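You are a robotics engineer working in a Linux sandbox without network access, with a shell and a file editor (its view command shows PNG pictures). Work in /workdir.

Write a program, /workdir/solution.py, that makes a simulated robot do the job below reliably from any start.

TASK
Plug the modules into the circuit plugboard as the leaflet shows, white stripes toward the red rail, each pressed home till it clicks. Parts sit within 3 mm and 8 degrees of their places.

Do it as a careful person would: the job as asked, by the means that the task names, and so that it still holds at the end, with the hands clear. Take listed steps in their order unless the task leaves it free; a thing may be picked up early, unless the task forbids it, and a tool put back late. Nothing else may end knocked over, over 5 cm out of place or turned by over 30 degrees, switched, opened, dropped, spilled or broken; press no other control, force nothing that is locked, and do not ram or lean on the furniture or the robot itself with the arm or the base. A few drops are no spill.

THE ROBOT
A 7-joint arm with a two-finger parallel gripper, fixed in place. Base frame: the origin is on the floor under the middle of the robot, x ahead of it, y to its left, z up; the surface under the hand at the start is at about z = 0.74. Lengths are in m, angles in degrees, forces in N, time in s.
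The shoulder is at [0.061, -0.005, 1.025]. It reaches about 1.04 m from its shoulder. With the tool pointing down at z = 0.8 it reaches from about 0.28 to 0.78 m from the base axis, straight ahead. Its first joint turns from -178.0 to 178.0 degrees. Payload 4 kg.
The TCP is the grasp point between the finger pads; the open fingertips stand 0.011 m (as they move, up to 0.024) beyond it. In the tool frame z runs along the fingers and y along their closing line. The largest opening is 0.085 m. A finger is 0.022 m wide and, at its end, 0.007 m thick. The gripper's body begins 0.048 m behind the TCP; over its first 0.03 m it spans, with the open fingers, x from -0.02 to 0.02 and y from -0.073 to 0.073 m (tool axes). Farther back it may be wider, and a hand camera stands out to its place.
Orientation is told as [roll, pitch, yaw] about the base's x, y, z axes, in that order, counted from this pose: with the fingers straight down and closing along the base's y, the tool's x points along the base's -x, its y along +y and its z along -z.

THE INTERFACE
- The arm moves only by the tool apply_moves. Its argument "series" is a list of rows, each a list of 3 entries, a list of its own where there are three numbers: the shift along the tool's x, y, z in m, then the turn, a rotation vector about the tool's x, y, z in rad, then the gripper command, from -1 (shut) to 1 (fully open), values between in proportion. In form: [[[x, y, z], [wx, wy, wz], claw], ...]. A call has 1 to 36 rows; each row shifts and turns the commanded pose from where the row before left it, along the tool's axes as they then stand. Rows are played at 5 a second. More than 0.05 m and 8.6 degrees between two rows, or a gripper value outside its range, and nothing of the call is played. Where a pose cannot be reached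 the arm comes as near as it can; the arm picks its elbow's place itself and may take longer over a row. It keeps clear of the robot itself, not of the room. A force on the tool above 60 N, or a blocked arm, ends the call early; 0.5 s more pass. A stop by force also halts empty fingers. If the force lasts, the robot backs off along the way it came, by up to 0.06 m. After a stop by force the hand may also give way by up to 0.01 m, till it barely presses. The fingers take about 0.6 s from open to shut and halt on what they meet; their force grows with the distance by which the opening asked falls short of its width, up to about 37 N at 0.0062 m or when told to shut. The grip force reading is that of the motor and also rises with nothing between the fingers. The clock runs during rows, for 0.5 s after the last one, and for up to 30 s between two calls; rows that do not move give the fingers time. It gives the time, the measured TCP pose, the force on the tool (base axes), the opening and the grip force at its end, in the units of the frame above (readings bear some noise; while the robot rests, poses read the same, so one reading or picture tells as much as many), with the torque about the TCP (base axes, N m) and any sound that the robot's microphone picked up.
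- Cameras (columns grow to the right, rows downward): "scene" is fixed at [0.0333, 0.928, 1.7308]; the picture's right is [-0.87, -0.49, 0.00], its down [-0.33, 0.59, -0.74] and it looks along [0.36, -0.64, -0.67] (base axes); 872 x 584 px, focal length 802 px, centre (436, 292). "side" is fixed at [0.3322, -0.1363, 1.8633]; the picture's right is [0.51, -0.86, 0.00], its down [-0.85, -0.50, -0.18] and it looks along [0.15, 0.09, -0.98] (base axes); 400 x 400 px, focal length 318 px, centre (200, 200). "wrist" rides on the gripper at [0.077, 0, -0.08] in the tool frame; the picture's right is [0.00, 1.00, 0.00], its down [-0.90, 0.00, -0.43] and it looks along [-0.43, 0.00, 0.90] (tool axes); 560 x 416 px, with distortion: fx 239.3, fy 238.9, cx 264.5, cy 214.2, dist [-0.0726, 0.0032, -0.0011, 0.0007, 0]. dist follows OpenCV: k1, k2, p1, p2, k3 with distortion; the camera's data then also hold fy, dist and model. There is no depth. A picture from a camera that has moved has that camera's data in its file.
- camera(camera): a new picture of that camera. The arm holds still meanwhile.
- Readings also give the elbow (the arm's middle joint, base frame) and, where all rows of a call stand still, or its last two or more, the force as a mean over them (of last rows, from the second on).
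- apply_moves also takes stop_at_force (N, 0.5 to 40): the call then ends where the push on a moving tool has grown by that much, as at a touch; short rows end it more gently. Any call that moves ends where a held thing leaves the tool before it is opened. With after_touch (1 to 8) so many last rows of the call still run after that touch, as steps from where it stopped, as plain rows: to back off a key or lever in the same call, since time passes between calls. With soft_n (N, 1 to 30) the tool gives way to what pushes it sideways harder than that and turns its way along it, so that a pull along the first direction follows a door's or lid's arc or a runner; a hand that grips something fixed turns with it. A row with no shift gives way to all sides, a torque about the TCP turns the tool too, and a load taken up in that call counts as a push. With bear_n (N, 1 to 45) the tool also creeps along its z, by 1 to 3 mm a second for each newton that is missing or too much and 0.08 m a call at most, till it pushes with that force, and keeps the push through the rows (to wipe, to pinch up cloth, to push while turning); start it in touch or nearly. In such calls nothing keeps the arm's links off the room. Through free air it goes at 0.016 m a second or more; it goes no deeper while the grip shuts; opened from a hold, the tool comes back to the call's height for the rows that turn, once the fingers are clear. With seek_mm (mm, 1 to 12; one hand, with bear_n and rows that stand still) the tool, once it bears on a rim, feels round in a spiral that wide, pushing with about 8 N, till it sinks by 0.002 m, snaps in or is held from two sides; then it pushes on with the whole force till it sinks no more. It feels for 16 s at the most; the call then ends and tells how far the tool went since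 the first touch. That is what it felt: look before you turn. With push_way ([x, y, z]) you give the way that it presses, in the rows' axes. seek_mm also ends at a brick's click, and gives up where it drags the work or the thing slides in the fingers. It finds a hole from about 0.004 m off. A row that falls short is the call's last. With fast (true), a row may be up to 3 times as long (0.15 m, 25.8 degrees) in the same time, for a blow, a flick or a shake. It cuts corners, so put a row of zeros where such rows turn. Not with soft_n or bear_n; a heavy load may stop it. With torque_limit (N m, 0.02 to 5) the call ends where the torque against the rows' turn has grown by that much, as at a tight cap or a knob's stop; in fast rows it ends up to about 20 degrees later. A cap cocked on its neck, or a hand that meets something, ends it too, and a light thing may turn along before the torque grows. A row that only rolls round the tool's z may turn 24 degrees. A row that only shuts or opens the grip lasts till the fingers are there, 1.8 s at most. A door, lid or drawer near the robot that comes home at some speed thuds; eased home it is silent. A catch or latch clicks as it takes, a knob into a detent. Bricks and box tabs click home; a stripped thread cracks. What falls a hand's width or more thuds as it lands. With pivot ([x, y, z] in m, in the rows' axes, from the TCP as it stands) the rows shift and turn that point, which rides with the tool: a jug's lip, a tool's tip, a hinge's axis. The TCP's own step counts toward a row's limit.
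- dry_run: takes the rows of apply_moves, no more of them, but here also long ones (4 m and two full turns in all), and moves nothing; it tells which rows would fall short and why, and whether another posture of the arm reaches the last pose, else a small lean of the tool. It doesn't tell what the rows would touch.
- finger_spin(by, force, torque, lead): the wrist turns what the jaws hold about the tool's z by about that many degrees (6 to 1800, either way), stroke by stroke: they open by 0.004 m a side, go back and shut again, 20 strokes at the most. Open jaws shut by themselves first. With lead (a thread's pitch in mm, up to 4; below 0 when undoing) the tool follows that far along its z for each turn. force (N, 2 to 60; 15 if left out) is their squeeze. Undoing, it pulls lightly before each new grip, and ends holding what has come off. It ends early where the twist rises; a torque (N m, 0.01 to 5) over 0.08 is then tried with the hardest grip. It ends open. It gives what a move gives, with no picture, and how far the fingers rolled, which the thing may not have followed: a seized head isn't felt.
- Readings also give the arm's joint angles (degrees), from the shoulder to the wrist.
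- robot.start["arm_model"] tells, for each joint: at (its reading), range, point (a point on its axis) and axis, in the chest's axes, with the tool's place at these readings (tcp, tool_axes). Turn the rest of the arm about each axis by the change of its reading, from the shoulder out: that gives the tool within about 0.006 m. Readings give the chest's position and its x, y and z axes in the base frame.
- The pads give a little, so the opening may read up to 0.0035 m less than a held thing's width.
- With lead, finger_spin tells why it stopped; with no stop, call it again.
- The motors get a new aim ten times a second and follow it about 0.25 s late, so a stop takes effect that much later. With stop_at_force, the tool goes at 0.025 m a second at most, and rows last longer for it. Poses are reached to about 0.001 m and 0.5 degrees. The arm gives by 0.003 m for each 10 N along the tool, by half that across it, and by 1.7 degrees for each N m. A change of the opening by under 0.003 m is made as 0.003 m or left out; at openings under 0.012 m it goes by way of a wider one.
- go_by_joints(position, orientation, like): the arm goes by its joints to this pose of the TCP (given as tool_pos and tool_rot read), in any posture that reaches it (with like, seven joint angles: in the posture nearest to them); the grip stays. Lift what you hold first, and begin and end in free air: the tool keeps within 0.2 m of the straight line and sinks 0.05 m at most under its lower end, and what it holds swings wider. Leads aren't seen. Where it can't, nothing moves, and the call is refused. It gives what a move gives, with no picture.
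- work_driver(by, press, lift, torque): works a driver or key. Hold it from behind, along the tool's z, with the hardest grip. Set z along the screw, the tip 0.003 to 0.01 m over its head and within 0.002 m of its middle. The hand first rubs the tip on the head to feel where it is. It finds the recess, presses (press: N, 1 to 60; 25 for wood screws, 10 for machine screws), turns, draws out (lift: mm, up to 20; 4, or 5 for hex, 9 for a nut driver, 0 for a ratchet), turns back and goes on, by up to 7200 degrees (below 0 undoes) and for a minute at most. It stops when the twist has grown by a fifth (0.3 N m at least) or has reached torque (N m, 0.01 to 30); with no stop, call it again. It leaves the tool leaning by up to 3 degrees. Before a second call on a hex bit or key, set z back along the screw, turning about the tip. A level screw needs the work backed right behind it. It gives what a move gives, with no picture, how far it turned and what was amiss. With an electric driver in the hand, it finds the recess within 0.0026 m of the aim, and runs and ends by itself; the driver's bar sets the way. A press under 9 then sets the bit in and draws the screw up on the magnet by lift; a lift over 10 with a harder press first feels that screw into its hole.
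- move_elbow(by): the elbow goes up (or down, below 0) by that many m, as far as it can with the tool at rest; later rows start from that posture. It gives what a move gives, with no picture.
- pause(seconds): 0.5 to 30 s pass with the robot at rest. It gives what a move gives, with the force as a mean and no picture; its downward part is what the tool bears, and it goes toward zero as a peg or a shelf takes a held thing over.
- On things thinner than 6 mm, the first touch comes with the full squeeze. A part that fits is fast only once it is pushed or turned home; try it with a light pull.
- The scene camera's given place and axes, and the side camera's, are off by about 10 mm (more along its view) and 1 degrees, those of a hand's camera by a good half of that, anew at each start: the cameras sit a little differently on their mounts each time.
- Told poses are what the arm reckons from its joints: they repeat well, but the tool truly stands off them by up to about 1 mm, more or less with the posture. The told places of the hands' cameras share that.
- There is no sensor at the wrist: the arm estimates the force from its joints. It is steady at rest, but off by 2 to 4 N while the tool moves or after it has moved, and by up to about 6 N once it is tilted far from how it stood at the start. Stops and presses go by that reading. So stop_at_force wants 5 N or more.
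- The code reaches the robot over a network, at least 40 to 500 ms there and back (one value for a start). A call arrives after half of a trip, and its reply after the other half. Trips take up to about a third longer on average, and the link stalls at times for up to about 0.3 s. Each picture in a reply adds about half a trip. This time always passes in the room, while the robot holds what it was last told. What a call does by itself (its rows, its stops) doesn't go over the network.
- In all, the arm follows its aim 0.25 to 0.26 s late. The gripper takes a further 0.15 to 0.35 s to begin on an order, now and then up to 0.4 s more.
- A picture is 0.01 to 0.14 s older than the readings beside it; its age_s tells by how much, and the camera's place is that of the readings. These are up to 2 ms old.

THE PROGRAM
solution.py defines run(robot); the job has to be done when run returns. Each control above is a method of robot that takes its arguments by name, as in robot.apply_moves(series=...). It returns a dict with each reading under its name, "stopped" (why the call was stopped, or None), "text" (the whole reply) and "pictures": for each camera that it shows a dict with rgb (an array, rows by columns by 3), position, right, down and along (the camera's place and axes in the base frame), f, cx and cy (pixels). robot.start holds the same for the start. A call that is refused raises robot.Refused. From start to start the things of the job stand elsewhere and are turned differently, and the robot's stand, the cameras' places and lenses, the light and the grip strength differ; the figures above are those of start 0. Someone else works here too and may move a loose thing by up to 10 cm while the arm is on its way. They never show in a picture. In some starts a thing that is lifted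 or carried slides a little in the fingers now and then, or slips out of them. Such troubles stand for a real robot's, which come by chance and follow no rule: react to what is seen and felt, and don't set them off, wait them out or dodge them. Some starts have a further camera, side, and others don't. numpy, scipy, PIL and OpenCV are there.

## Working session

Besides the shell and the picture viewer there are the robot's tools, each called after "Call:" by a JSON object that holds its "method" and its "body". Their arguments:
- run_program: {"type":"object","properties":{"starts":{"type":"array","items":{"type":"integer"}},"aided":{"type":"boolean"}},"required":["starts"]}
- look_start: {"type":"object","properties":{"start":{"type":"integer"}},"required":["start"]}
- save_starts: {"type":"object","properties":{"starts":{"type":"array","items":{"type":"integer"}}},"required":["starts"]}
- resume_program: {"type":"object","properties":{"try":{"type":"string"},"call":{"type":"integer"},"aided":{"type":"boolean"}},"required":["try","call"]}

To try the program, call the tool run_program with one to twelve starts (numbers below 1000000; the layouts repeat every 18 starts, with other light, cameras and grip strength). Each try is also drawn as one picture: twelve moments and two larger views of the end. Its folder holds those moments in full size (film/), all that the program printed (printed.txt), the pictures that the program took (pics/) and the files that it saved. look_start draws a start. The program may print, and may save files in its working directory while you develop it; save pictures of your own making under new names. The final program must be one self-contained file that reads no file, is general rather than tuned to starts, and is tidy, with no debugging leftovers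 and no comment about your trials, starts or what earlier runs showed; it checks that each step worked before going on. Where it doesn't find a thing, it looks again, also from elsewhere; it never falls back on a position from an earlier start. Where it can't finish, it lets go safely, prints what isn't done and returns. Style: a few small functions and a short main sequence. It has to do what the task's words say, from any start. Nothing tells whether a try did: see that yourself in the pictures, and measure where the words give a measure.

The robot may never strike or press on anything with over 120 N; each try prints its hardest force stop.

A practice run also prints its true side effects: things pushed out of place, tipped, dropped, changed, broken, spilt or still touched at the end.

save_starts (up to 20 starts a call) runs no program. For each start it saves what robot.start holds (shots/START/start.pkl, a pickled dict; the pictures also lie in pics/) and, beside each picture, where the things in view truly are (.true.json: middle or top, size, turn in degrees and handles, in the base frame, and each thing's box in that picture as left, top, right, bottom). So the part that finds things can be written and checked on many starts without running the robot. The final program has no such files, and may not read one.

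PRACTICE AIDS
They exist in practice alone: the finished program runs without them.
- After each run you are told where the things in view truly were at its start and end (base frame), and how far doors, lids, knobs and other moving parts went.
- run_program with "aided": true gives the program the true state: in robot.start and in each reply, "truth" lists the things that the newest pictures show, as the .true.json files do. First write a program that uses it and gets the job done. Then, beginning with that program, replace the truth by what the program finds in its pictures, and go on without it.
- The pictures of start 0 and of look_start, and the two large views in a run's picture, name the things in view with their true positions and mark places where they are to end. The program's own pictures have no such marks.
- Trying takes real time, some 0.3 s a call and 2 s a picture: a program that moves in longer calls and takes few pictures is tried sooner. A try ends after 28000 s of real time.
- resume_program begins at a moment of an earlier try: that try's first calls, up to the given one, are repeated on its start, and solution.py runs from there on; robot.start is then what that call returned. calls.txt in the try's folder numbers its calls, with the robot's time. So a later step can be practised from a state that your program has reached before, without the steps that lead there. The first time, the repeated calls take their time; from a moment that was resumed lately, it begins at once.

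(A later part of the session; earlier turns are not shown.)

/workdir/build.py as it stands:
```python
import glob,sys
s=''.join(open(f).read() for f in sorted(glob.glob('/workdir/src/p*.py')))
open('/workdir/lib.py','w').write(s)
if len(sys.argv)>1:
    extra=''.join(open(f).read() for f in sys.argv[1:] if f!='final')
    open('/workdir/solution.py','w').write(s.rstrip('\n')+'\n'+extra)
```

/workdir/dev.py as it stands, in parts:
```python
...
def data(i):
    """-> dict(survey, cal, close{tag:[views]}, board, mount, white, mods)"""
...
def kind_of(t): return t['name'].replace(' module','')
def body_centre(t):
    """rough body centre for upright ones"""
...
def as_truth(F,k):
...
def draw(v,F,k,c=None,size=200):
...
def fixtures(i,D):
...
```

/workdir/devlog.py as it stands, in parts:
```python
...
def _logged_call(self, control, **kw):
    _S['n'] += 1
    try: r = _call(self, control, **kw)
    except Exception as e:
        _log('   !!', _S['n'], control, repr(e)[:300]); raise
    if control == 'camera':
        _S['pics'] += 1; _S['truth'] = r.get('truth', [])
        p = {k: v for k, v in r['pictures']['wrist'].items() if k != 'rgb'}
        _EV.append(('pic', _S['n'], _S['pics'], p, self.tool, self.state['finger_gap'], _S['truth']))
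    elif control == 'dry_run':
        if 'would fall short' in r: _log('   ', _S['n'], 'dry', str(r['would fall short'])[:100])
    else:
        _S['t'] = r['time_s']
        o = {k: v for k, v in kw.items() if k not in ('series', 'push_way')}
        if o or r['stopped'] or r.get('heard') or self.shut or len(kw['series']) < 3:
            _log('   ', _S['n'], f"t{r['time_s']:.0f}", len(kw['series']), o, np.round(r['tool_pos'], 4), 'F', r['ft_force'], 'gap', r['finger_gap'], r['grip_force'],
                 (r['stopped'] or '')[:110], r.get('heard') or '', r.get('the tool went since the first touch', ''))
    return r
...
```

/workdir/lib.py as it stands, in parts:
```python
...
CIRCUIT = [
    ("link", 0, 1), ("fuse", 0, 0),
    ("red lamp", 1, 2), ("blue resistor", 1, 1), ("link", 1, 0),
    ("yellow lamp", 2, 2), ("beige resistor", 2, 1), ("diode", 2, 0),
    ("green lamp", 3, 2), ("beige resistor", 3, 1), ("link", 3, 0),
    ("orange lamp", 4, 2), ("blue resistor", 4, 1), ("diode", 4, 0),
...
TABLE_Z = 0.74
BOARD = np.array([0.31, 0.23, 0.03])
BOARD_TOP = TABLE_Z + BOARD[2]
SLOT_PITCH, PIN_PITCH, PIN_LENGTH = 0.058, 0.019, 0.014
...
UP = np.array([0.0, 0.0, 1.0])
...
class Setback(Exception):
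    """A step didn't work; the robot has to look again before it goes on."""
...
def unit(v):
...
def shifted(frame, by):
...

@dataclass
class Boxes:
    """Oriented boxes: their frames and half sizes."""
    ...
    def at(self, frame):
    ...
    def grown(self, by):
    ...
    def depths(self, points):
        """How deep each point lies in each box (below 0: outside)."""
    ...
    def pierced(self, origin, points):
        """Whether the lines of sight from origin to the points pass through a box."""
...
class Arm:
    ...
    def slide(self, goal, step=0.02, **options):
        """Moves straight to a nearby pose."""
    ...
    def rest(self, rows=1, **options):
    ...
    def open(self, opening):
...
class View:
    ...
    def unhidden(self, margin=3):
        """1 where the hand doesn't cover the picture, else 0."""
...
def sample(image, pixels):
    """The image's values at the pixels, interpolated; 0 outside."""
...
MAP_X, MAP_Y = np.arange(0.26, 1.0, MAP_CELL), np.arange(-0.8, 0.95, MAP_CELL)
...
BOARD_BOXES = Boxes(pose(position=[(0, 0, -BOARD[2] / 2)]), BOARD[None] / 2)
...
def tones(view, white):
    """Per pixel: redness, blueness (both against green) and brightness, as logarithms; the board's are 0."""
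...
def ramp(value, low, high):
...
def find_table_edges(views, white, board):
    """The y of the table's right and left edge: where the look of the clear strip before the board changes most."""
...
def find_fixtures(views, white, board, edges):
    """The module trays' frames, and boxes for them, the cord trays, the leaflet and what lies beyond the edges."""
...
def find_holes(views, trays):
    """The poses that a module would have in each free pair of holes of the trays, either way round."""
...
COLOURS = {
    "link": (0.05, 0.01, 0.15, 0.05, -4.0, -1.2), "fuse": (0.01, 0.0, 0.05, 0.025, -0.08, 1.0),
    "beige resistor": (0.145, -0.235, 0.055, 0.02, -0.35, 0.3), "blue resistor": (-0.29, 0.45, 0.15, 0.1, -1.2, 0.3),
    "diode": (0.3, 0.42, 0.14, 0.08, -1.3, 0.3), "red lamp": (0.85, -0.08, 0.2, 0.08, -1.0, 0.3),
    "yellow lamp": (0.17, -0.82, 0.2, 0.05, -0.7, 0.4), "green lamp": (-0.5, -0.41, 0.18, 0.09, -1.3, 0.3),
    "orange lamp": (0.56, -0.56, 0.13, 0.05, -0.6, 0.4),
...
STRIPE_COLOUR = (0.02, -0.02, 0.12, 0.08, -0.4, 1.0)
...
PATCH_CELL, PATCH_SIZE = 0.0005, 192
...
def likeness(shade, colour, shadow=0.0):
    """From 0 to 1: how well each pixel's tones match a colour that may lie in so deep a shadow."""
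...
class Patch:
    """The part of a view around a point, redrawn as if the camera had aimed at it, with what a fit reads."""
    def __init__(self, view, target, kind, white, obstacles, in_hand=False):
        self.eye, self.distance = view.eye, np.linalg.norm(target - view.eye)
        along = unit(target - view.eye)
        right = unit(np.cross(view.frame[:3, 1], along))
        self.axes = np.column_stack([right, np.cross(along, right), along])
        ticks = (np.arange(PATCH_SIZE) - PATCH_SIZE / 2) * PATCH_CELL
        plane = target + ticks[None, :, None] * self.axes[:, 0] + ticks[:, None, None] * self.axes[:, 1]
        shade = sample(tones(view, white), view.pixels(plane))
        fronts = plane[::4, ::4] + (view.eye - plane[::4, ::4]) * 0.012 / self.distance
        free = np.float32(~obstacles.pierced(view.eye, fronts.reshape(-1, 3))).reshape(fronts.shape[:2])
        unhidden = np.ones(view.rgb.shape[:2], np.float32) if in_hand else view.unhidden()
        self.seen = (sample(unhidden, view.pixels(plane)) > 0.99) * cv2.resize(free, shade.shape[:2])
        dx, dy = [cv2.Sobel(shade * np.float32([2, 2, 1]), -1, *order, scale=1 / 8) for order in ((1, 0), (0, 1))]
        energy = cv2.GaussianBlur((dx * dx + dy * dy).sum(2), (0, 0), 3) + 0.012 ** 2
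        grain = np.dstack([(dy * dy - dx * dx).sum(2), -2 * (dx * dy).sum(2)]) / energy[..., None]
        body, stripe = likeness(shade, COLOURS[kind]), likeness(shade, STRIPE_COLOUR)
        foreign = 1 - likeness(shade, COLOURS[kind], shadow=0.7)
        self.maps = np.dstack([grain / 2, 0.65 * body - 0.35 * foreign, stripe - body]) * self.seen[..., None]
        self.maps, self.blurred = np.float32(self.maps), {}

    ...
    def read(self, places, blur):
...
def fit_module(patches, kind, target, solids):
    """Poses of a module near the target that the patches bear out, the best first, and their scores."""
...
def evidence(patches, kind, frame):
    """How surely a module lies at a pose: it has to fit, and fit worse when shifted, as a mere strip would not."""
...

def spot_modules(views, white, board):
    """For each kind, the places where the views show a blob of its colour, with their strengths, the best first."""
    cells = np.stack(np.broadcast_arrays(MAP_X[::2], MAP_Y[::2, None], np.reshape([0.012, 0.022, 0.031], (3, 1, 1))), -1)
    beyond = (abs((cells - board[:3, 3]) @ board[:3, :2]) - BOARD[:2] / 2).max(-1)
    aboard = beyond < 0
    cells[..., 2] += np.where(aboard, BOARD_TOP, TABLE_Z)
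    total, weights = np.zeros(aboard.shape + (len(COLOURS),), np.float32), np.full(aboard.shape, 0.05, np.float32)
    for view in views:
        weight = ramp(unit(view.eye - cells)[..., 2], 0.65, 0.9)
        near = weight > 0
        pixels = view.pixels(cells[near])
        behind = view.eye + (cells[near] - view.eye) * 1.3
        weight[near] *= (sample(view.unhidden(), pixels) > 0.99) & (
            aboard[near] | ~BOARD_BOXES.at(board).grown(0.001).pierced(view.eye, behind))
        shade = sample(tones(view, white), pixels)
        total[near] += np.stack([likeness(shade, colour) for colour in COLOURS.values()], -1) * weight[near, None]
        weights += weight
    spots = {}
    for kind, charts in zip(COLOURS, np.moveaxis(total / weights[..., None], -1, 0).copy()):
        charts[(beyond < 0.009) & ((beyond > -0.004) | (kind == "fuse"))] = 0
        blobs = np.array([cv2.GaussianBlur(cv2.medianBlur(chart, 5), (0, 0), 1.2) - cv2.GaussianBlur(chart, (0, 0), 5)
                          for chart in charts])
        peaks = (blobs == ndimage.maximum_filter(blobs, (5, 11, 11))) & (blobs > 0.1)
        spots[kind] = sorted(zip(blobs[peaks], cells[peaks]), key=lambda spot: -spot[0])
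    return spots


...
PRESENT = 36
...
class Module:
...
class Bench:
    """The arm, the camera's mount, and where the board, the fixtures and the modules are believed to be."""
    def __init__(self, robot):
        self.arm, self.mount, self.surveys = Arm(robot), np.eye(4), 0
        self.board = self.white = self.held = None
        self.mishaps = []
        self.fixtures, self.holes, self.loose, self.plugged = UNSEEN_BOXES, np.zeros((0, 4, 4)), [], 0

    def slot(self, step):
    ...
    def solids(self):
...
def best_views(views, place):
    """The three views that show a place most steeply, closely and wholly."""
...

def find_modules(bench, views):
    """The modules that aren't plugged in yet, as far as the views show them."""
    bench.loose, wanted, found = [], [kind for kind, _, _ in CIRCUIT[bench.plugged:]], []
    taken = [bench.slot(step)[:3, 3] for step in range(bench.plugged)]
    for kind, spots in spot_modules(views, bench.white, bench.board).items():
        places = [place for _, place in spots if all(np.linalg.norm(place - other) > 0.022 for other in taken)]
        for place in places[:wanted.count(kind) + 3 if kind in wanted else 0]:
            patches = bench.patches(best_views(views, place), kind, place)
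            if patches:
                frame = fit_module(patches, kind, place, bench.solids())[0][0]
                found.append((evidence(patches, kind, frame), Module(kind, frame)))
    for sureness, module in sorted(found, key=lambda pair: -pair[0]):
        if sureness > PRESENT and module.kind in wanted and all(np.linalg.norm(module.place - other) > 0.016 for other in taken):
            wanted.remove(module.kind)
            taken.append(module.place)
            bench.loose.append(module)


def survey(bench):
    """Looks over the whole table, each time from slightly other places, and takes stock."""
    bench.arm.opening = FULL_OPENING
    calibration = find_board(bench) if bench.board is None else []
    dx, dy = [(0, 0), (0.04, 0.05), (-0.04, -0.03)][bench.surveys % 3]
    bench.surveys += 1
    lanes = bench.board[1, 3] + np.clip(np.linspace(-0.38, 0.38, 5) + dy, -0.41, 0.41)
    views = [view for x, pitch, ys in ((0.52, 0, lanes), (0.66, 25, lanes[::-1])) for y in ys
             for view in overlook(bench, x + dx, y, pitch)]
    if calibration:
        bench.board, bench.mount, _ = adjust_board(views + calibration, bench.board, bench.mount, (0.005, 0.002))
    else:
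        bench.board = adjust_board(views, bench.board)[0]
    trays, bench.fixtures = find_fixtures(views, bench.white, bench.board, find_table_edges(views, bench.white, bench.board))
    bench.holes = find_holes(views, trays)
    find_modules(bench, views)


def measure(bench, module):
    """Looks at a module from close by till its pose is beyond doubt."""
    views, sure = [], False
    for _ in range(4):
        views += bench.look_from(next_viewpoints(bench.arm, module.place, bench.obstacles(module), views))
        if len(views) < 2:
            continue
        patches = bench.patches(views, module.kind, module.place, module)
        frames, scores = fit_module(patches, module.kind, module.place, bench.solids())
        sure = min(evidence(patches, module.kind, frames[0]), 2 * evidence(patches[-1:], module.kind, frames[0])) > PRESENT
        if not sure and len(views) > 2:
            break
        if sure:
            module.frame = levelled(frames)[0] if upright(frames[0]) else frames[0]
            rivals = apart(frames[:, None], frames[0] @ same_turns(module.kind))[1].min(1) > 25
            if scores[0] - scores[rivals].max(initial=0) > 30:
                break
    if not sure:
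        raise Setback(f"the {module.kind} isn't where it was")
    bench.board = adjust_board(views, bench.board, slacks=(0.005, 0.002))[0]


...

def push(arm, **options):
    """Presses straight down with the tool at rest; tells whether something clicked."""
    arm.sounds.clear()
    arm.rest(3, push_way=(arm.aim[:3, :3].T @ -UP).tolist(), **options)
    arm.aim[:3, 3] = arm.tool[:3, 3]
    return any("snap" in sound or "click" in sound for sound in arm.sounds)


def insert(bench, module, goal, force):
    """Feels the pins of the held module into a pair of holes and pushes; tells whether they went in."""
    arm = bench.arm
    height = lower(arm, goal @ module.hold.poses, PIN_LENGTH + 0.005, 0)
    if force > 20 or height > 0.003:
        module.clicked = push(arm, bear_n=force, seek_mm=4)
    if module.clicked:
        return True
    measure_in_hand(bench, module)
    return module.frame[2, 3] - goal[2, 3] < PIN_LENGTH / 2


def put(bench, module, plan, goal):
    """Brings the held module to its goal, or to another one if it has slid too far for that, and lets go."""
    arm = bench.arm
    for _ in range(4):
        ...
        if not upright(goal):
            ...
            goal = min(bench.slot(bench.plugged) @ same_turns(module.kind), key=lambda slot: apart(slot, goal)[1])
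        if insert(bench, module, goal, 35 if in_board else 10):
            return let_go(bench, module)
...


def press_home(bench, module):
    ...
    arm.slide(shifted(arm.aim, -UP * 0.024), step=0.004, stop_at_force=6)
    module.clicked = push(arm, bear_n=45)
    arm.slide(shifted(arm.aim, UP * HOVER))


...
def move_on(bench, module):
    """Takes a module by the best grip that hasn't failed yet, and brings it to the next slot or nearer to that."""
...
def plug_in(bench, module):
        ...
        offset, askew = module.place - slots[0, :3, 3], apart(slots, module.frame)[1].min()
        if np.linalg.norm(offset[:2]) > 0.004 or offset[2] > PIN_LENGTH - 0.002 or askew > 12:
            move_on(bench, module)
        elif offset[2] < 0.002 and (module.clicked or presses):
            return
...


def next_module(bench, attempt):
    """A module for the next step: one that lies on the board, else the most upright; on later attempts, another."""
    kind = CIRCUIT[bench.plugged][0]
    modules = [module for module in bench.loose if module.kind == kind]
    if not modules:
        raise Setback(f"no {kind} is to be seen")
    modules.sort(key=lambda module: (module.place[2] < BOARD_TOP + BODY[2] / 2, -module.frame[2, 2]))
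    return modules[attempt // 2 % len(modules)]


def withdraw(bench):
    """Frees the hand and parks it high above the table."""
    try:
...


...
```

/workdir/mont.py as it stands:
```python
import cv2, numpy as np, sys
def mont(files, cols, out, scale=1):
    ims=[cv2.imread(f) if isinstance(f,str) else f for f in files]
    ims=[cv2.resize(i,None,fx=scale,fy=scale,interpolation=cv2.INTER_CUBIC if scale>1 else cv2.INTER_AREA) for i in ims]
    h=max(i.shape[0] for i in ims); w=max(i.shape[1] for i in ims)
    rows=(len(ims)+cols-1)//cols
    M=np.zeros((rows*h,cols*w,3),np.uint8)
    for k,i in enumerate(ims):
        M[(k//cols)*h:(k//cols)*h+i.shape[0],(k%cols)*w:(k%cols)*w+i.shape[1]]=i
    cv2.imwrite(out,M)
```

Call:
{"method": "resume_program", "body": {"try": "013_start2", "call": 164}}

```text
start 2: the program ran to its end; ended at 283 s after 9 calls; force stops 0; side effects: none; picture: runs/014_start2/film.png
truly, at the start (base frame, m): circuit plugboard middle [0.683, 0.024, 0.755], turned -95.0 degrees; fuse module middle [0.647, 0.287, 0.766], turned -91.0 degrees; link module middle [0.645, -0.3, 0.765], turned -90.0 degrees; link module middle [0.827, -0.264, 0.752], turned -4.0 degrees; blue resistor module middle [0.579, 0.354, 0.766], turned -91.0 degrees; red lamp module middle [0.635, 0.237, 0.76], turned -92.0 degrees; diode module middle [0.568, 0.47, 0.756], turned 100.0 degrees; beige resistor module middle [0.442, -0.42, 0.751], turned 169.0 degrees; yellow lamp module middle [0.577, 0.289, 0.769], turned -91.0 degrees; link module middle [0.655, -0.15, 0.759], turned 150.0 degrees; beige resistor module middle [0.65, 0.417, 0.766], turned 89.0 degrees; green lamp module middle [0.606, -0.415, 0.767], turned 58.0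 degrees; diode module middle [0.575, -0.365, 0.766], turned -90.0 degrees; blue resistor module middle [0.489, -0.359, 0.751], turned 101.0 degrees; orange lamp module middle [0.678, 0.468, 0.76], turned 89.0 degrees; right module tray middle [0.665, -0.3, 0.75], turned -90.0 degrees
truly, at the end (base frame, m): circuit plugboard middle [0.683, 0.024, 0.755], turned -95.0 degrees; fuse module middle [0.647, 0.287, 0.766], turned -91.0 degrees; link module middle [0.645, -0.3, 0.765], turned -90.0 degrees; link module middle [0.693, 0.139, 0.774], turned -95.0 degrees; blue resistor module middle [0.579, 0.354, 0.766], turned -91.0 degrees; red lamp module middle [0.635, 0.237, 0.76], turned -92.0 degrees; diode module middle [0.568, 0.47, 0.756], turned 100.0 degrees; beige resistor module middle [0.442, -0.42, 0.751], turned 169.0 degrees; yellow lamp module middle [0.577, 0.289, 0.769], turned -91.0 degrees; link module middle [0.655, -0.15, 0.759], turned 150.0 degrees; beige resistor module middle [0.65, 0.417, 0.766], turned 89.0 degrees; green lamp module middle [0.606, -0.415, 0.767], turned 58.0 degrees; diode module middle [0.575, -0.365, 0.766], turned -90.0 degrees; blue resistor module middle [0.489, -0.359, 0.751], turned 101.0 degrees; orange lamp module middle [0.678, 0.468, 0.76], turned 89.0 degrees; left module tray middle [0.669, 0.352, 0.75], turned -91.0 degrees
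start 265.9 [0.6932, 0.1375, 0.82] [-0.6, 1.3, 1.3] [-0.01, 0.15, -0.03] 0.0127 None stopped in row 7: the force on the tool changed by as much as was asked; the com
bear3 267.1 [0.6931, 0.1377, 0.8186] [-7.4, -1.3, 24.1] [-0.1, 0.52, -0.03] 0.0127 None 
pause 268.8 [0.6931, 0.1378, 0.8186] [-7.5, -1.4, 24.3] [-0.1, 0.49, 0.0] 0.0127 None 
bear12 271.9 [0.6935, 0.1383, 0.8135] [-15.7, -4.3, 45.4] [-0.14, 0.62, 0.06] 0.0137 snap 
pause 273.5 [0.6935, 0.1383, 0.8135] [-15.5, -4.3, 45.3] [-0.14, 0.67, 0.1] 0.0137 None 
soft 276.6 [0.6936, 0.1385, 0.8135] [-1.8, 1.4, 45.0] [0.02, 0.1, 0.06] 0.0132 None 
pause 278.2 [0.6936, 0.1385, 0.8135] [-1.6, 1.3, 44.8] [0.06, 0.09, 0.06] 0.0132 None 
more 279.5 [0.6936, 0.1385, 0.8135] [-3.0, 0.9, 48.8] [0.02, 0.16, 0.04] 0.0132 None 
pause 281.1 [0.6936, 0.1386, 0.8135] [-3.0, 1.1, 48.8] [-0.02, 0.14, 0.06] 0.0132 None 
up 282.4 [0.6876, 0.1377, 0.8354] [1.7, -0.5, 0.5] [0.03, 0.35, 0.06] 0.0127 None
```

```bash
cd /workdir; cat t31.out
```

```text
0 [28, 69, 80] rank 5 false 66 | [0, 72, 88] rank 99 false 67 | [0, 69, 90] rank 99 false 30
1 [63, 68, 74] rank 2 false 39 | [71, 71, 81] rank 2 false 29 | [69, 73, 84] rank 2 false 33
2 [37, 57, 63] rank 5 false 43 | [4, 70, 78] rank 3 false 27 | [0, 66, 84] rank 99 false 39
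3 [76, 78, 86] rank 2 false 16 | [77, 87, 92] rank 2 false 16 | [71, 89, 93] rank 2 false 15
4 [54, 67, 72] rank 2 false 29 | [60, 78, 83] rank 4 false 20 | [59, 81, 86] rank 5 false 16
5 [54, 62, 64] rank 3 false 23 | [56, 71, 77] rank 3 false 24 | [50, 75, 81] rank 2 false 33
```

```bash
cd /workdir && cp solution_dev_bak.py solution.py; cat > t32.py <<'E'
from dev import *
import lib,sys
from multiprocessing import Pool
cv2.setNumThreads(1)
VAR={'a1.2':lambda s:likeness(s,(0.05,0.02,0.15,0.05,-4,-1.2)),'a1.0':lambda s:likeness(s,(0.05,0.02,0.15,0.05,-4,-1.0)),
 'lin':lambda s:likeness(s,(0.05,0.02,0.15,0.05,-4,0))*ramp(s[...,2],-0.5,-1.5),
 'mix':lambda s:(likeness(s,(0.05,0.02,0.15,0.05,-4,-1.25))+likeness(s,(0.05,0.02,0.15,0.05,-4,-0.85)))/2}
def charts_of(views,white,board):
    cells = np.stack(np.broadcast_arrays(MAP_X[::2], MAP_Y[::2, None], np.reshape([0.012, 0.022, 0.031], (3, 1, 1))), -1)
    beyond = (abs((cells - board[:3, 3]) @ board[:3, :2]) - BOARD[:2] / 2).max(-1)
    aboard = beyond < 0
    cells[..., 2] += np.where(aboard, BOARD_TOP, TABLE_Z)
    total, weights = np.zeros(aboard.shape + (len(VAR),), np.float32), np.full(aboard.shape, 0.05, np.float32)
    for view in views:
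        weight = ramp(unit(view.eye - cells)[..., 2], 0.65, 0.9)
        near = weight > 0
        pixels = view.pixels(cells[near])
        behind = view.eye + (cells[near] - view.eye) * 1.3
        weight[near] *= (sample(view.unhidden(), pixels) > 0.99) & (aboard[near] | ~BOARD_BOXES.at(board).grown(0.001).pierced(view.eye, behind))
        shade = sample(tones(view, white), pixels)
        total[near] += np.stack([f(shade) for f in VAR.values()], -1) * weight[near, None]
        weights += weight
    return cells,beyond,np.moveaxis(total / weights[..., None], -1, 0).copy()
def job(i):
    D=data(i);ob=fixtures(i,D);k='link';s=f'{i}'
    T=[t for t in D['mods'].values() if kind_of(t)==k]
    cells,beyond,C=charts_of(D['survey'],D['white'],D['board'])
    for name,charts in zip(VAR,C):
        charts[(beyond < 0.009) & (beyond > -0.004)] = 0
        blobs = np.array([cv2.GaussianBlur(cv2.medianBlur(chart, 5), (0, 0), 1.2) - cv2.GaussianBlur(chart, (0, 0), 5) for chart in charts])
        ok=blobs>0.1;P=cells[ok];v=blobs[ok]+0.3*(blobs == ndimage.maximum_filter(blobs, (5, 11, 11)))[ok]
        keep=ob.depths(P).max(0)<0.0;P=P[keep][np.argsort(-v[keep])];out=[]
        while len(P): out.append(P[0]);P=P[np.linalg.norm((P-P[0])[:,:2],axis=1)>0.018]
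        out=np.array(out);r=[]
        for t in T:
            d=np.linalg.norm((out-body_centre(t))[:,:2],axis=1);j=np.nonzero(d<0.015)[0]
            r.append(int(j[0]) if len(j) else 99)
        s+=f' | {name} {sorted(r)}/{len(out)}'
    return s
with Pool(1) as p:
    for s in p.imap(job,range(18),1): print(s,flush=True)
E
python3 t32.py; cat t31.out | tail -12
```

```text
0 | a1.2 [0, 5, 9]/29 | a1.0 [0, 2, 34]/82 | lin [0, 1, 5]/39 | mix [0, 4, 26]/104
1 | a1.2 [0, 1, 2]/37 | a1.0 [0, 1, 2]/116 | lin [0, 1, 3]/60 | mix [0, 1, 2]/128
2 | a1.2 [0, 3, 5]/21 | a1.0 [0, 1, 3]/65 | lin [0, 2, 3]/40 | mix [0, 3, 5]/92
3 | a1.2 [0, 1, 2]/27 | a1.0 [0, 1, 2]/97 | lin [0, 2, 3]/54 | mix [0, 1, 2]/108
4 | a1.2 [0, 1, 2]/32 | a1.0 [0, 1, 4]/83 | lin [0, 1, 2]/60 | mix [0, 1, 2]/100
5 | a1.2 [0, 1, 2]/18 | a1.0 [0, 1, 3]/37 | lin [1, 2, 4]/23 | mix [0, 1, 2]/66
6 | a1.2 [0, 2, 14]/22 | a1.0 [0, 1, 55]/84 | lin [0, 2, 99]/39 | mix [0, 1, 53]/104
7 | a1.2 [0, 1, 2]/21 | a1.0 [0, 1, 2]/83 | lin [0, 1, 2]/47 | mix [0, 1, 2]/86
8 | a1.2 [0, 3, 6]/46 | a1.0 [0, 1, 4]/94 | lin [0, 1, 5]/73 | mix [0, 1, 5]/103
9 | a1.2 [0, 1, 99]/23 | a1.0 [0, 2, 66]/86 | lin [0, 2, 99]/52 | mix [0, 1, 73]/115
10 | a1.2 [0, 1, 2]/25 | a1.0 [0, 1, 4]/72 | lin [0, 2, 3]/43 | mix [0, 1, 2]/77
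11 | a1.2 [0, 1, 2]/25 | a1.0 [0, 2, 3]/63 | lin [0, 1, 2]/44 | mix [0, 1, 2]/84
12 | a1.2 [0, 1, 2]/24 | a1.0 [0, 1, 2]/87 | lin [0, 1, 2]/51 | mix [0, 1, 2]/99
13 | a1.2 [0, 1, 3]/21 | a1.0 [0, 1, 3]/41 | lin [0, 1, 2]/29 | mix [0, 1, 2]/69
14 | a1.2 [0, 1, 2]/21 | a1.0 [0, 1, 3]/65 | lin [0, 1, 2]/37 | mix [0, 1, 2]/89
15 | a1.2 [0, 2, 3]/34 | a1.0 [4, 6, 7]/77 | lin [0, 1, 2]/49 | mix [0, 2, 3]/98
16 | a1.2 [0, 1, 2]/18 | a1.0 [0, 1, 2]/71 | lin [0, 1, 3]/38 | mix [0, 1, 2]/85
17 | a1.2 [0, 1, 2]/20 | a1.0 [1, 2, 3]/79 | lin [0, 1, 24]/51 | mix [0, 1, 33]/108
0 [28, 69, 80] rank 5 false 66 | [0, 72, 88] rank 99 false 67 | [0, 69, 90] rank 99 false 30
1 [63, 68, 74] rank 2 false 39 | [71, 71, 81] rank 2 false 29 | [69, 73, 84] rank 2 false 33
2 [37, 57, 63] rank 5 false 43 | [4, 70, 78] rank 3 false 27 | [0, 66, 84] rank 99 false 39
3 [76, 78, 86] rank 2 false 16 | [77, 87, 92] rank 2 false 16 | [71, 89, 93] rank 2 false 15
4 [54, 67, 72] rank 2 false 29 | [60, 78, 83] rank 4 false 20 | [59, 81, 86] rank 5 false 16
5 [54, 62, 64] rank 3 false 23 | [56, 71, 77] rank 3 false 24 | [50, 75, 81] rank 2 false 33
6 [49, 72, 74] rank 9 false 21 | [50, 77, 82] rank 7 false 25 | [0, 84, 86] rank 99 false 41
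7 [59, 67, 75] rank 3 false 26 | [67, 73, 81] rank 2 false 34 | [68, 74, 83] rank 3 false 17
```

```bash
cd /workdir && pkill -f t31.py; cat > t33.py <<'E'
from dev import *
import lib
ims=[];k='link'
for i in (0,2,6,9,17):
    D=data(i);ob=fixtures(i,D);T=[t for t in D['mods'].values() if kind_of(t)==k]
    lib.COLOURS['link']=(0.05,0.02,0.15,0.05,-4.0,-1.2)
    sp=[b for a,b in spot_modules(D['survey'],D['white'],D['board'])[k] if ob.depths(b[None]).max()<0.005][:10]
    if i in(0,2):
        for b in sp:
            vs=best_views(D['survey'],b);P=[Patch(v,b,k,D['white'],ob.near(b,0.15)) for v in vs];F,S=fit_module(P,k,b,ob)
            d=min(np.linalg.norm(as_truth(F[0],k)[0]-t['centre']) for t in T);e=evidence(P,k,F[0])
            if d>.012 and e>30: print(i,'false',F[0][:3,3],round(e),len(vs));ims+=([draw(v,F[0],k,size=160) for v in vs]*3)[:3]
    for t in T:
        if t['tilt']<8: continue
        b=body_centre(t)+(0.004,-0.004,0);vs=best_views(D['survey'],b);s=''
        for top in(-1.2,-1.0):
            lib.COLOURS['link']=(0.05,0.02,0.15,0.05,-4.0,top)
            P=[Patch(v,b,k,D['white'],ob.near(b,0.15)) for v in vs];F,S=fit_module(P,k,b,ob)
            s+=f" {top}: {evidence(P,k,F[0]):.0f} d{np.linalg.norm(as_truth(F[0],k)[0]-t['centre'])*1000:.0f}"
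        print(i,t['centre'],t['tilt'],s);ims+=([draw(v,F[0],k,size=160) for v in vs]*3)[:3]
mont(ims,6,'v/a.png')
E
python3 t33.py
```

```text
0 false [ 0.5157 -0.6085  0.7803] 42 1
0 false [ 0.7873 -0.6039  0.7849] 66 1
0 [0.568, -0.205, 0.759] 59  -1.2: 54 d1 -1.0: 2 d22
0 [0.605, -0.471, 0.756] 90  -1.2: 67 d1 -1.0: 69 d1
2 false [ 0.7223 -0.5599  0.7833] 43 1
2 [0.827, -0.264, 0.752] 95  -1.2: 56 d0 -1.0: 72 d1
2 [0.655, -0.15, 0.759] 90  -1.2: 35 d1 -1.0: 27 d12
6 [0.778, -0.225, 0.759] 135  -1.2: 49 d2 -1.0: 50 d2
9 [0.582, -0.495, 0.752] 94  -1.2: 90 d1 -1.0: 86 d1
9 [0.777, -0.303, 0.759] 142  -1.2: 53 d0 -1.0: 53 d0
17 [0.805, -0.13, 0.762] 90  -1.2: 66 d1 -1.0: 73 d1
```

View /workdir/v/a.png

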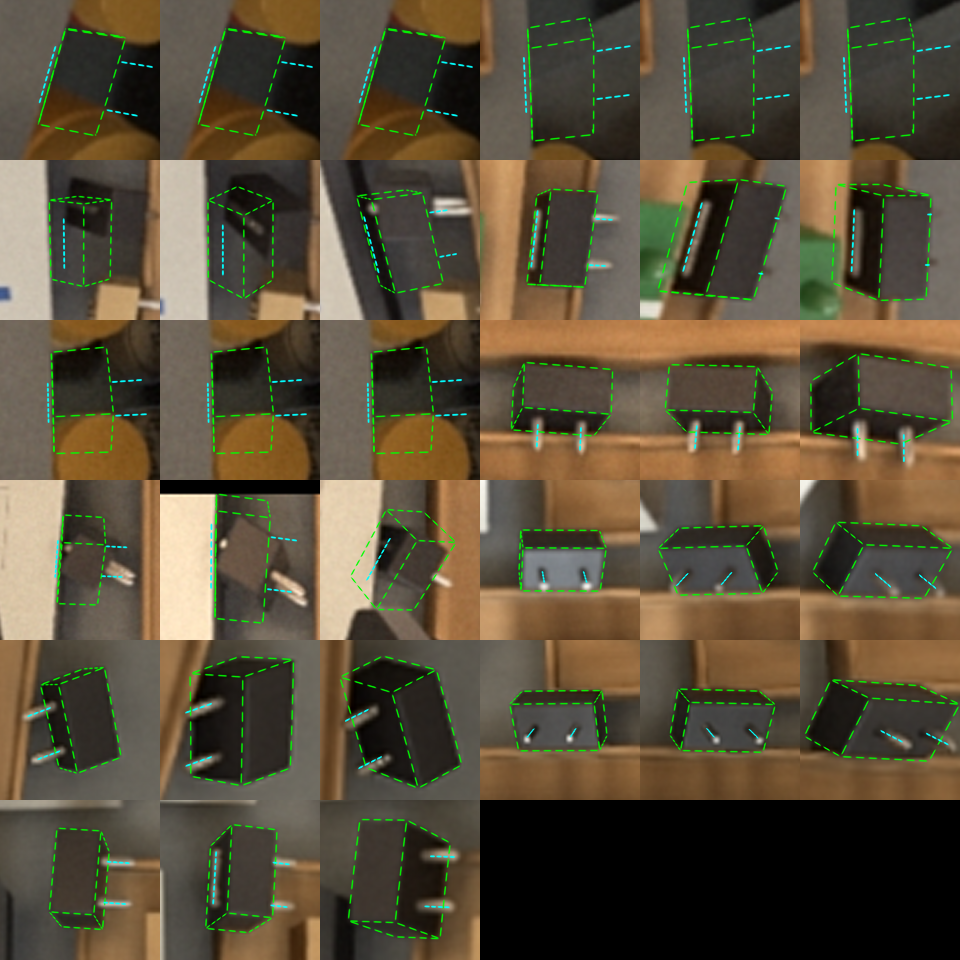

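```bash
cd /workdir && python3 - <<'E'
s=open('t32.py').read()
a=s.index("VAR=");b=s.index("def charts_of")
s=s[:a]+"VAR={f'a{t}':(lambda s,t=t:likeness(s,(0.05,0.02,0.15,0.05,-4,-t))) for t in (1.3,1.2,1.1)}\n"+s[b:]
s=s.replace("ok=blobs>0.1;","ok=blobs>0.04;").replace("v=blobs[ok]+0.3*","v=blobs[ok]+0.15*").replace("keep=ob.depths(P).max(0)<0.0","keep=(ob.depths(P).max(0)<0.0)&(P[:,1]>D['edges'][0]+.012)&(P[:,1]<D['edges'][1]-.012)").replace('Pool(1)','Pool(2)')
open('t32.py','w').write(s)
E
python3 t32.py
cat > t34.py <<'E'
from dev import *
import lib,sys
from multiprocessing import Pool
cv2.setNumThreads(1)
MODE=[None]
_like=lib.likeness
def like(shade,colour,shadow=0.0):
    if colour is lib.COLOURS['link'] and MODE[0]:
        area,lo,hi=MODE[0];c=shade[36:156,36:156];ok=(_like(c,(*colour[:5],0))>.5)&(c[...,2]>-3)
        v=np.sort(np.where(ok,c[...,2],0).ravel());colour=(*colour[:5],float(np.clip(v[area*4],lo,hi)))
    return _like(shade,colour,shadow)
lib.likeness=like
MODES=[None,(400,-1.35,-0.8),(600,-1.3,-0.8),(500,-1.25,-0.7)]
def job(i):
    D=data(i);ob=fixtures(i,D);k='link';out=[];rng=np.random.default_rng(i)
    for tag,t in D['mods'].items():
        if kind_of(t)!=k: continue
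        b=body_centre(t)+rng.normal(size=3)*0.003
        sets=[best_views(D['survey'],b)]
        if tag in D['close']: vs=D['close'][tag];sets+=[vs[:2],vs[-2:]]
        for j,vs in enumerate(sets):
            row=[]
            for m in MODES:
                MODE[0]=m
                P=[Patch(v,b,k,D['white'],ob.near(b,0.15)) for v in vs];F,S=fit_module(P,k,b,ob)
                cc,yaw,tilt=as_truth(F[0],k)
                row.append((evidence(P,k,F[0]),np.linalg.norm(cc-t['centre'])*1000,tilt-t['tilt']))
            out.append((i,j,t['centre'],t['tilt'],row))
    return out
with Pool(2) as p: R=sum(p.map(job,range(18),1),[])
for close in (0,1):
    A=np.array([r[4] for r in R if (r[1]>0)==close])
    for m in range(len(MODES)): print(close,MODES[m],len(A),'ev',np.percentile(A[:,m,0],[0,5,25,50]).round(),'bad',((A[:,m,1]>3)|(abs(A[:,m,2])>10)).sum())
for r in R:
    A=np.array(r[4])
    if A[:,0].min()<42 or A[:,1].max()>3: print(r[:4],A.round().astype(int).tolist())
E
time python3 t34.py
```

```text
0 | a1.3 [0, 1, 6]/29 | a1.2 [0, 4, 5]/41 | a1.1 [0, 3, 6]/76
1 | a1.3 [0, 1, 4]/38 | a1.2 [0, 1, 2]/74 | a1.1 [0, 1, 2]/115
2 | a1.3 [0, 1, 2]/18 | a1.2 [0, 1, 2]/31 | a1.1 [1, 2, 3]/59
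3 | a1.3 [0, 1, 2]/23 | a1.2 [0, 1, 2]/59 | a1.1 [0, 1, 2]/101
4 | a1.3 [0, 1, 2]/26 | a1.2 [0, 1, 2]/56 | a1.1 [0, 1, 2]/87
5 | a1.3 [0, 1, 5]/22 | a1.2 [0, 1, 2]/27 | a1.1 [0, 1, 2]/38
6 | a1.3 [0, 1, 99]/15 | a1.2 [0, 1, 17]/40 | a1.1 [0, 1, 32]/79
7 | a1.3 [0, 1, 2]/16 | a1.2 [0, 1, 2]/32 | a1.1 [0, 1, 2]/69
8 | a1.3 [1, 3, 4]/45 | a1.2 [0, 3, 5]/68 | a1.1 [0, 1, 5]/95
9 | a1.3 [0, 2, 99]/21 | a1.2 [0, 1, 99]/45 | a1.1 [0, 1, 65]/79
10 | a1.3 [0, 1, 2]/19 | a1.2 [0, 1, 2]/31 | a1.1 [0, 1, 2]/65
11 | a1.3 [0, 1, 2]/17 | a1.2 [0, 1, 2]/31 | a1.1 [0, 1, 2]/53
12 | a1.3 [0, 1, 2]/24 | a1.2 [0, 1, 2]/46 | a1.1 [0, 1, 2]/74
13 | a1.3 [0, 3, 6]/12 | a1.2 [0, 1, 2]/23 | a1.1 [0, 1, 3]/36
14 | a1.3 [0, 1, 2]/23 | a1.2 [0, 1, 2]/38 | a1.1 [0, 1, 3]/61
15 | a1.3 [0, 1, 2]/29 | a1.2 [0, 2, 3]/43 | a1.1 [2, 3, 7]/72
16 | a1.3 [0, 1, 3]/22 | a1.2 [0, 1, 2]/43 | a1.1 [0, 1, 2]/82
17 | a1.3 [0, 1, 2]/12 | a1.2 [0, 1, 2]/39 | a1.1 [0, 1, 2]/66
0 None 54 ev [16. 51. 63. 71.] bad 2
0 (400, -1.35, -0.8) 54 ev [18. 52. 71. 79.] bad 1
0 (600, -1.3, -0.8) 54 ev [19. 54. 73. 81.] bad 2
0 (500, -1.25, -0.7) 54 ev [18. 54. 72. 80.] bad 2
1 None 108 ev [53. 60. 79. 86.] bad 0
1 (400, -1.35, -0.8) 108 ev [49. 63. 88. 94.] bad 0
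1 (600, -1.3, -0.8) 108 ev [53. 68. 89. 97.] bad 0
1 (500, -1.25, -0.7) 108 ev [52. 66. 89. 96.] bad 0
(2, 0, [0.655, -0.15, 0.759], 90) [[16, 18, 73], [18, 18, 73], [19, 18, 73], [18, 18, 73]]
(12, 0, [0.56, -0.032, 0.756], 90) [[62, 6, -12], [69, 2, -1], [67, 5, -10], [67, 5, -10]]
real	6m43.817s
user	12m25.554s
sys	0m47.323s
```

```bash
cd /workdir && python3 - <<'E'
def sub(f,a,b,n=1):
    s=open(f).read(); assert s.count(a)>=1,(f,a); open(f,'w').write(s.replace(a,b,n))
def between(f,a,b,new):
    s=open(f).read(); i=s.index(a); j=s.index(b,i) if b else len(s); open(f,'w').write(s[:i]+new+s[j:])
F='src/p5_fit.py'
sub(F,'"link": (0.05, 0.01, 0.15, 0.05, -4.0, -1.2)','"link": (0.05, 0.02, 0.15, 0.05, -4.0, -1.1)')
sub(F,'''@dataclass
class Sketch:''','''def local_black(shade):
    """A link's colour in a patch, where it may shine or lie in a shadow: that of the darkest grey area of its size."""
    middle, hue = shade[36:-36, 36:-36], COLOURS["link"][:5]
    greys = np.where((likeness(middle, (*hue, 0)) > 0.5) & (middle[..., 2] > -3), middle[..., 2], 0)
    return *hue, np.clip(np.sort(greys, None)[round(0.0006 / PATCH_CELL ** 2)], -1.3, -0.8)


@dataclass
class Sketch:''')
sub(F,'''        body, stripe = likeness(shade, COLOURS[kind]), likeness(shade, STRIPE_COLOUR)
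        foreign = 1 - likeness(shade, COLOURS[kind], shadow=0.7)
''','''        colour = local_black(shade) if kind == "link" else COLOURS[kind]
        body, stripe = likeness(shade, colour), likeness(shade, STRIPE_COLOUR)
        foreign = 1 - likeness(shade, colour, shadow=0.7)
''')
sub(F,'''def spot_modules(views, white, board):
    """For each kind, the places where the views show a blob of its colour, with their strengths, the best first."""
''','''def blob_places(charts, cells):
    """Places, two cm or so apart, at which the charts show a blob of a module's size; the clearest first."""
    blobs = np.array([cv2.GaussianBlur(cv2.medianBlur(chart, 5), (0, 0), 1.2) - cv2.GaussianBlur(chart, (0, 0), 5)
                      for chart in charts])
    merits = blobs + 0.15 * (blobs == ndimage.maximum_filter(blobs, (5, 11, 11)))
    left, places = cells[blobs > 0.04][np.argsort(-merits[blobs > 0.04])], []
    while len(left) and len(places) < 300:
        places.append(left[0])
        left = left[np.linalg.norm((left - left[0])[:, :2], axis=1) > 0.018]
    return places


def spot_modules(views, white, board):
    """For each kind, the places where the views show its colour. On the white board, the fuse shows by its shades."""
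''')
between(F,'''        charts[(beyond < 0.009) &''',None,'''        if kind == "fuse":
            charts[aboard] = (1 - charts[aboard]) / 2
        charts[(beyond < 0.009) & (beyond > -0.004)] = 0
        spots[kind] = blob_places(charts, cells)
    return spots
''')
F='src/p7_look.py'
sub(F,'        self.mishaps = []\n','        self.mishaps, self.vacant = [], []\n')
between(F,'def find_modules','def survey','''def among(place, others, radius):
    """How many of the other places lie within a radius of a place."""
    return sum(np.linalg.norm(place - other) < radius for other in others)


def sightings(bench, views, kind, places, count):
    """Fits a kind of module at the places in turn, till so many are certain; yields each with its sureness."""
    certain = []
    for tried, place in enumerate(places):
        if len(certain) >= count and tried >= count + 3:
            break
        patches = [] if among(place, certain, 0.022) else bench.patches(best_views(views, place), kind, place)
        if patches:
            module = Module(kind, fit_module(patches, kind, place, bench.solids())[0][0])
            sureness = evidence(patches, kind, module.frame) - 15 * among(module.place, bench.vacant, 0.015)
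            if sureness > 1.4 * PRESENT and not among(module.place, certain, 0.016):
                certain.append(module.place)
            yield sureness, module


def find_modules(bench, views, edges):
    """Takes stock of the modules that aren't plugged in yet; searches longest for the kind that is needed next."""
    known, bench.loose, found = bench.loose, [], []
    wanted = [kind for kind, _, _ in CIRCUIT[bench.plugged:]]
    taken = [bench.slot(step)[:3, 3] for step in range(bench.plugged)]
    for kind, spots in spot_modules(views, bench.white, bench.board).items():
        places = [place for place in [module.place for module in known if module.kind == kind] + spots
                  if edges[0] + 0.012 < place[1] < edges[1] - 0.012 and not among(place, taken, 0.022)
                  and bench.solids().depths(place[None]).max() < 0.004]
        if kind in wanted:
            found += sightings(bench, views, kind, places[:100 if kind == wanted[0] else 15], wanted.count(kind))
    for sureness, module in sorted(found, key=lambda pair: -pair[0]):
        if sureness > 0.75 * PRESENT and module.kind in wanted and not among(module.place, taken, 0.016):
            wanted.remove(module.kind)
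            taken.append(module.place)
            bench.loose.append(module)


''')
sub(F,'''    trays, bench.fixtures = find_fixtures(views, bench.white, bench.board, find_table_edges(views, bench.white, bench.board))
    bench.holes = find_holes(views, trays)
    find_modules(bench, views)''','''    edges = find_table_edges(views, bench.white, bench.board)
    trays, bench.fixtures = find_fixtures(views, bench.white, bench.board, edges)
    bench.holes = find_holes(views, trays)
    find_modules(bench, views, edges)''')
sub(F,'''    if not sure:
        raise''','''    if not sure:
        bench.vacant.append(module.place)
        raise''')
F='src/p8_act.py'
sub(F,'''def push(arm, **options):''','''def push(arm, rows, **options):''')
sub(F,'arm.rest(3, push_way','arm.rest(rows, push_way')
sub(F,'''    if force > 20 or height > 0.003:
        module.clicked = push(arm, bear_n=force, seek_mm=4)''','''    if height > PIN_LENGTH + 0.01:
        raise Setback(f"something is in the way of the {module.kind}")
    if force > 20 or height > 0.003:
        module.clicked = push(arm, 3, bear_n=force, seek_mm=4)''')
sub(F,'35 if in_board else 10','42 if in_board else 10')
sub(F,'''    module.clicked = push(arm, bear_n=45)
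''','''    module.clicked = push(arm, 20, bear_n=45, soft_n=3)
    if not module.clicked:
        arm.slide(shifted(arm.aim, -UP * 0.005), step=0.001)
    push(arm, 20, bear_n=2, soft_n=3)
''')
sub(F,'''or askew > 12:
            move_on(bench, module)
''','''or askew > 12 or presses == 3:
            move_on(bench, module)
            presses = 0
''')
between(F,'def next_module','def withdraw','''def next_module(bench, attempt):
    """A module for the next step: one that lies on the board, else the most upright; on later attempts, another."""
    kind = CIRCUIT[bench.plugged][0]
    modules = sorted([module for module in bench.loose if module.kind == kind], key=lambda module: -module.frame[2, 2])
    if not modules:
        raise Setback(f"no {kind} is to be seen")
    aboard = [module for module in modules if BOARD_BOXES.at(bench.board).depths(module.place[None] - UP * 0.03).max() > 0]
    return aboard[0] if aboard else modules[attempt // 2 % len(modules)]


''')
sub('devlog.py',"""    _S['n'] += 1
""","""    _S['n'] += 1
    if _S['t'] - _S.setdefault('t0', self.state['time_s']) > 1450: raise RuntimeError('ABORT: too long')
""")
E
python3 build.py devlog.py; cat > t35.py <<'E'
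from dev import *
import lib,sys
from multiprocessing import Pool
cv2.setNumThreads(1)
def job(i):
    D=data(i);ob=fixtures(i,D);b=Bench.__new__(Bench)
    b.board,b.white,b.loose,b.plugged,b.vacant=D['board'],D['white'],[],0,[];b.fixtures=Boxes(ob.frames[:-1],ob.halves[:-1])
    log=[];sg=lib.sightings
    def spy(*a):
        for s,m in sg(*a): log.append((s,m));yield s,m
    lib.sightings=spy;t0=time.process_time();find_modules(b,D['survey'],D['edges']);lib.sightings=sg
    err=lambda m:min(np.linalg.norm(as_truth(m.frame,m.kind)[0]-t['centre']) for t in D['mods'].values() if kind_of(t)==m.kind)*1000
    S={id(m):s for s,m in log}
    fa=max([(round(s),m.kind) for s,m in log if err(m)>25],default=0)
    return f"{i} {time.process_time()-t0:.0f}s fits {len(log)} n {len(b.loose)} weakest {min((round(S[id(m)]),m.kind) for m in b.loose)} best false {fa} off {[(m.kind,round(err(m)),round(S[id(m)])) for m in b.loose if err(m)>4]}"
with Pool(2) as p:
    for s in p.imap(job,[int(a) for a in sys.argv[1:]] or range(18),1): print(s,flush=True)
E
time python3 t35.py
```

```text
0 70s fits 50 n 14 weakest (36, 'orange lamp') best false (53, 'diode') off [('link', 6, 73)]
1 68s fits 47 n 14 weakest (45, 'beige resistor') best false (43, 'diode') off [('green lamp', 4, 59)]
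2 64s fits 42 n 14 weakest (52, 'link') best false (67, 'green lamp') off [('link', 336, 52)]
3 49s fits 33 n 14 weakest (70, 'beige resistor') best false (66, 'green lamp') off []
4 54s fits 35 n 14 weakest (61, 'beige resistor') best false (57, 'green lamp') off []
5 55s fits 36 n 14 weakest (61, 'link') best false (57, 'green lamp') off []
6 149s fits 100 n 14 weakest (49, 'link') best false (58, 'green lamp') off []
7 50s fits 34 n 14 weakest (55, 'beige resistor') best false (36, 'diode') off []
8 66s fits 44 n 14 weakest (41, 'beige resistor') best false (67, 'green lamp') off []
9 68s fits 45 n 14 weakest (50, 'beige resistor') best false (48, 'diode') off []
10 54s fits 36 n 14 weakest (71, 'blue resistor') best false (42, 'yellow lamp') off []
11 50s fits 36 n 14 weakest (68, 'beige resistor') best false (32, 'orange lamp') off []
12 55s fits 38 n 14 weakest (64, 'beige resistor') best false (32, 'yellow lamp') off []
13 47s fits 33 n 14 weakest (52, 'link') best false (51, 'diode') off []
14 53s fits 37 n 14 weakest (55, 'beige resistor') best false (60, 'green lamp') off []
15 54s fits 39 n 14 weakest (64, 'beige resistor') best false (61, 'green lamp') off []
16 69s fits 47 n 14 weakest (40, 'beige resistor') best false (41, 'diode') off []
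17 52s fits 35 n 14 weakest (71, 'beige resistor') best false (54, 'diode') off []
real	9m39.097s
user	17m49.839s
sys	1m1.173s
```

```bash
cd /workdir && cat > t36.py <<'E'
from dev import *
import lib
ims=[]
for i,k in ((2,'link'),(0,'orange lamp'),(16,'beige resistor'),(8,'beige resistor')):
    D=data(i);ob=fixtures(i,D);b=Bench.__new__(Bench)
    b.board,b.white,b.loose,b.plugged,b.vacant=D['board'],D['white'],[],0,[];b.fixtures=Boxes(ob.frames[:-1],ob.halves[:-1])
    e=D['edges'];P=[p for p in spot_modules(D['survey'],D['white'],D['board'])[k] if e[0]+.012<p[1]<e[1]-.012 and ob.depths(p[None]).max()<.004]
    n=sum(c[0]==k for c in CIRCUIT)
    for s,m in sorted(sightings(b,D['survey'],k,P[:n+5],n),key=lambda x:-x[0])[:n+1]:
        err=min(np.linalg.norm(as_truth(m.frame,m.kind)[0]-t['centre']) for t in D['mods'].values() if kind_of(t)==m.kind)*1000
        if s>62 or (s<30 and err>25): continue
        print(i,k,round(s),m.place,round(err));ims+=([draw(v,m.frame,k,size=160) for v in best_views(D['survey'],m.place)]*3)[:3]
mont(ims,6,'v/a.png')
E
python3 t36.py
```

```text
0 orange lamp 36 [0.6294 0.4812 0.7541] 3
16 beige resistor 48 [0.6872 0.4559 0.7538] 3
16 beige resistor 40 [ 0.5256 -0.2853  0.7707] 1
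16 beige resistor 34 [ 0.7206 -0.262   0.7752] 197
8 beige resistor 41 [ 0.48   -0.4667  0.7601] 1
8 beige resistor 33 [ 0.7493 -0.1851  0.7506] 384
```

View /workdir/v/a.png

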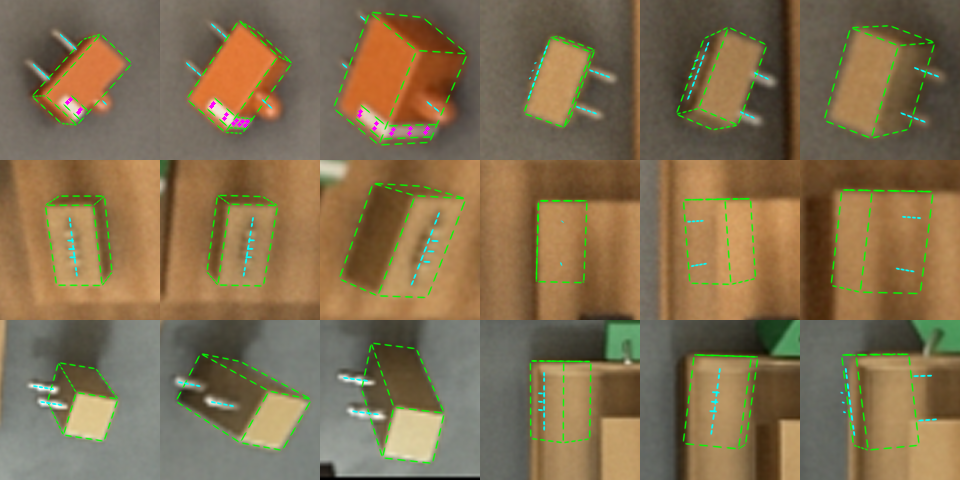

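```bash
cd /workdir && sed -i "s/for i,k in .*/for i,k in ((2,'link'),):/; s/P\[:n+5\]/P/; s/\[:n+1\]/[:n+3]/; s/if s>62 or.*/if s>62: continue/" t36.py && python3 t36.py
```

```text
2 link 52 [0.824  0.1396 0.7642] 336
2 link 16 [ 0.458  -0.4181  0.7539] 221
2 link 9 [ 0.6825 -0.1474  0.7701] 29
```

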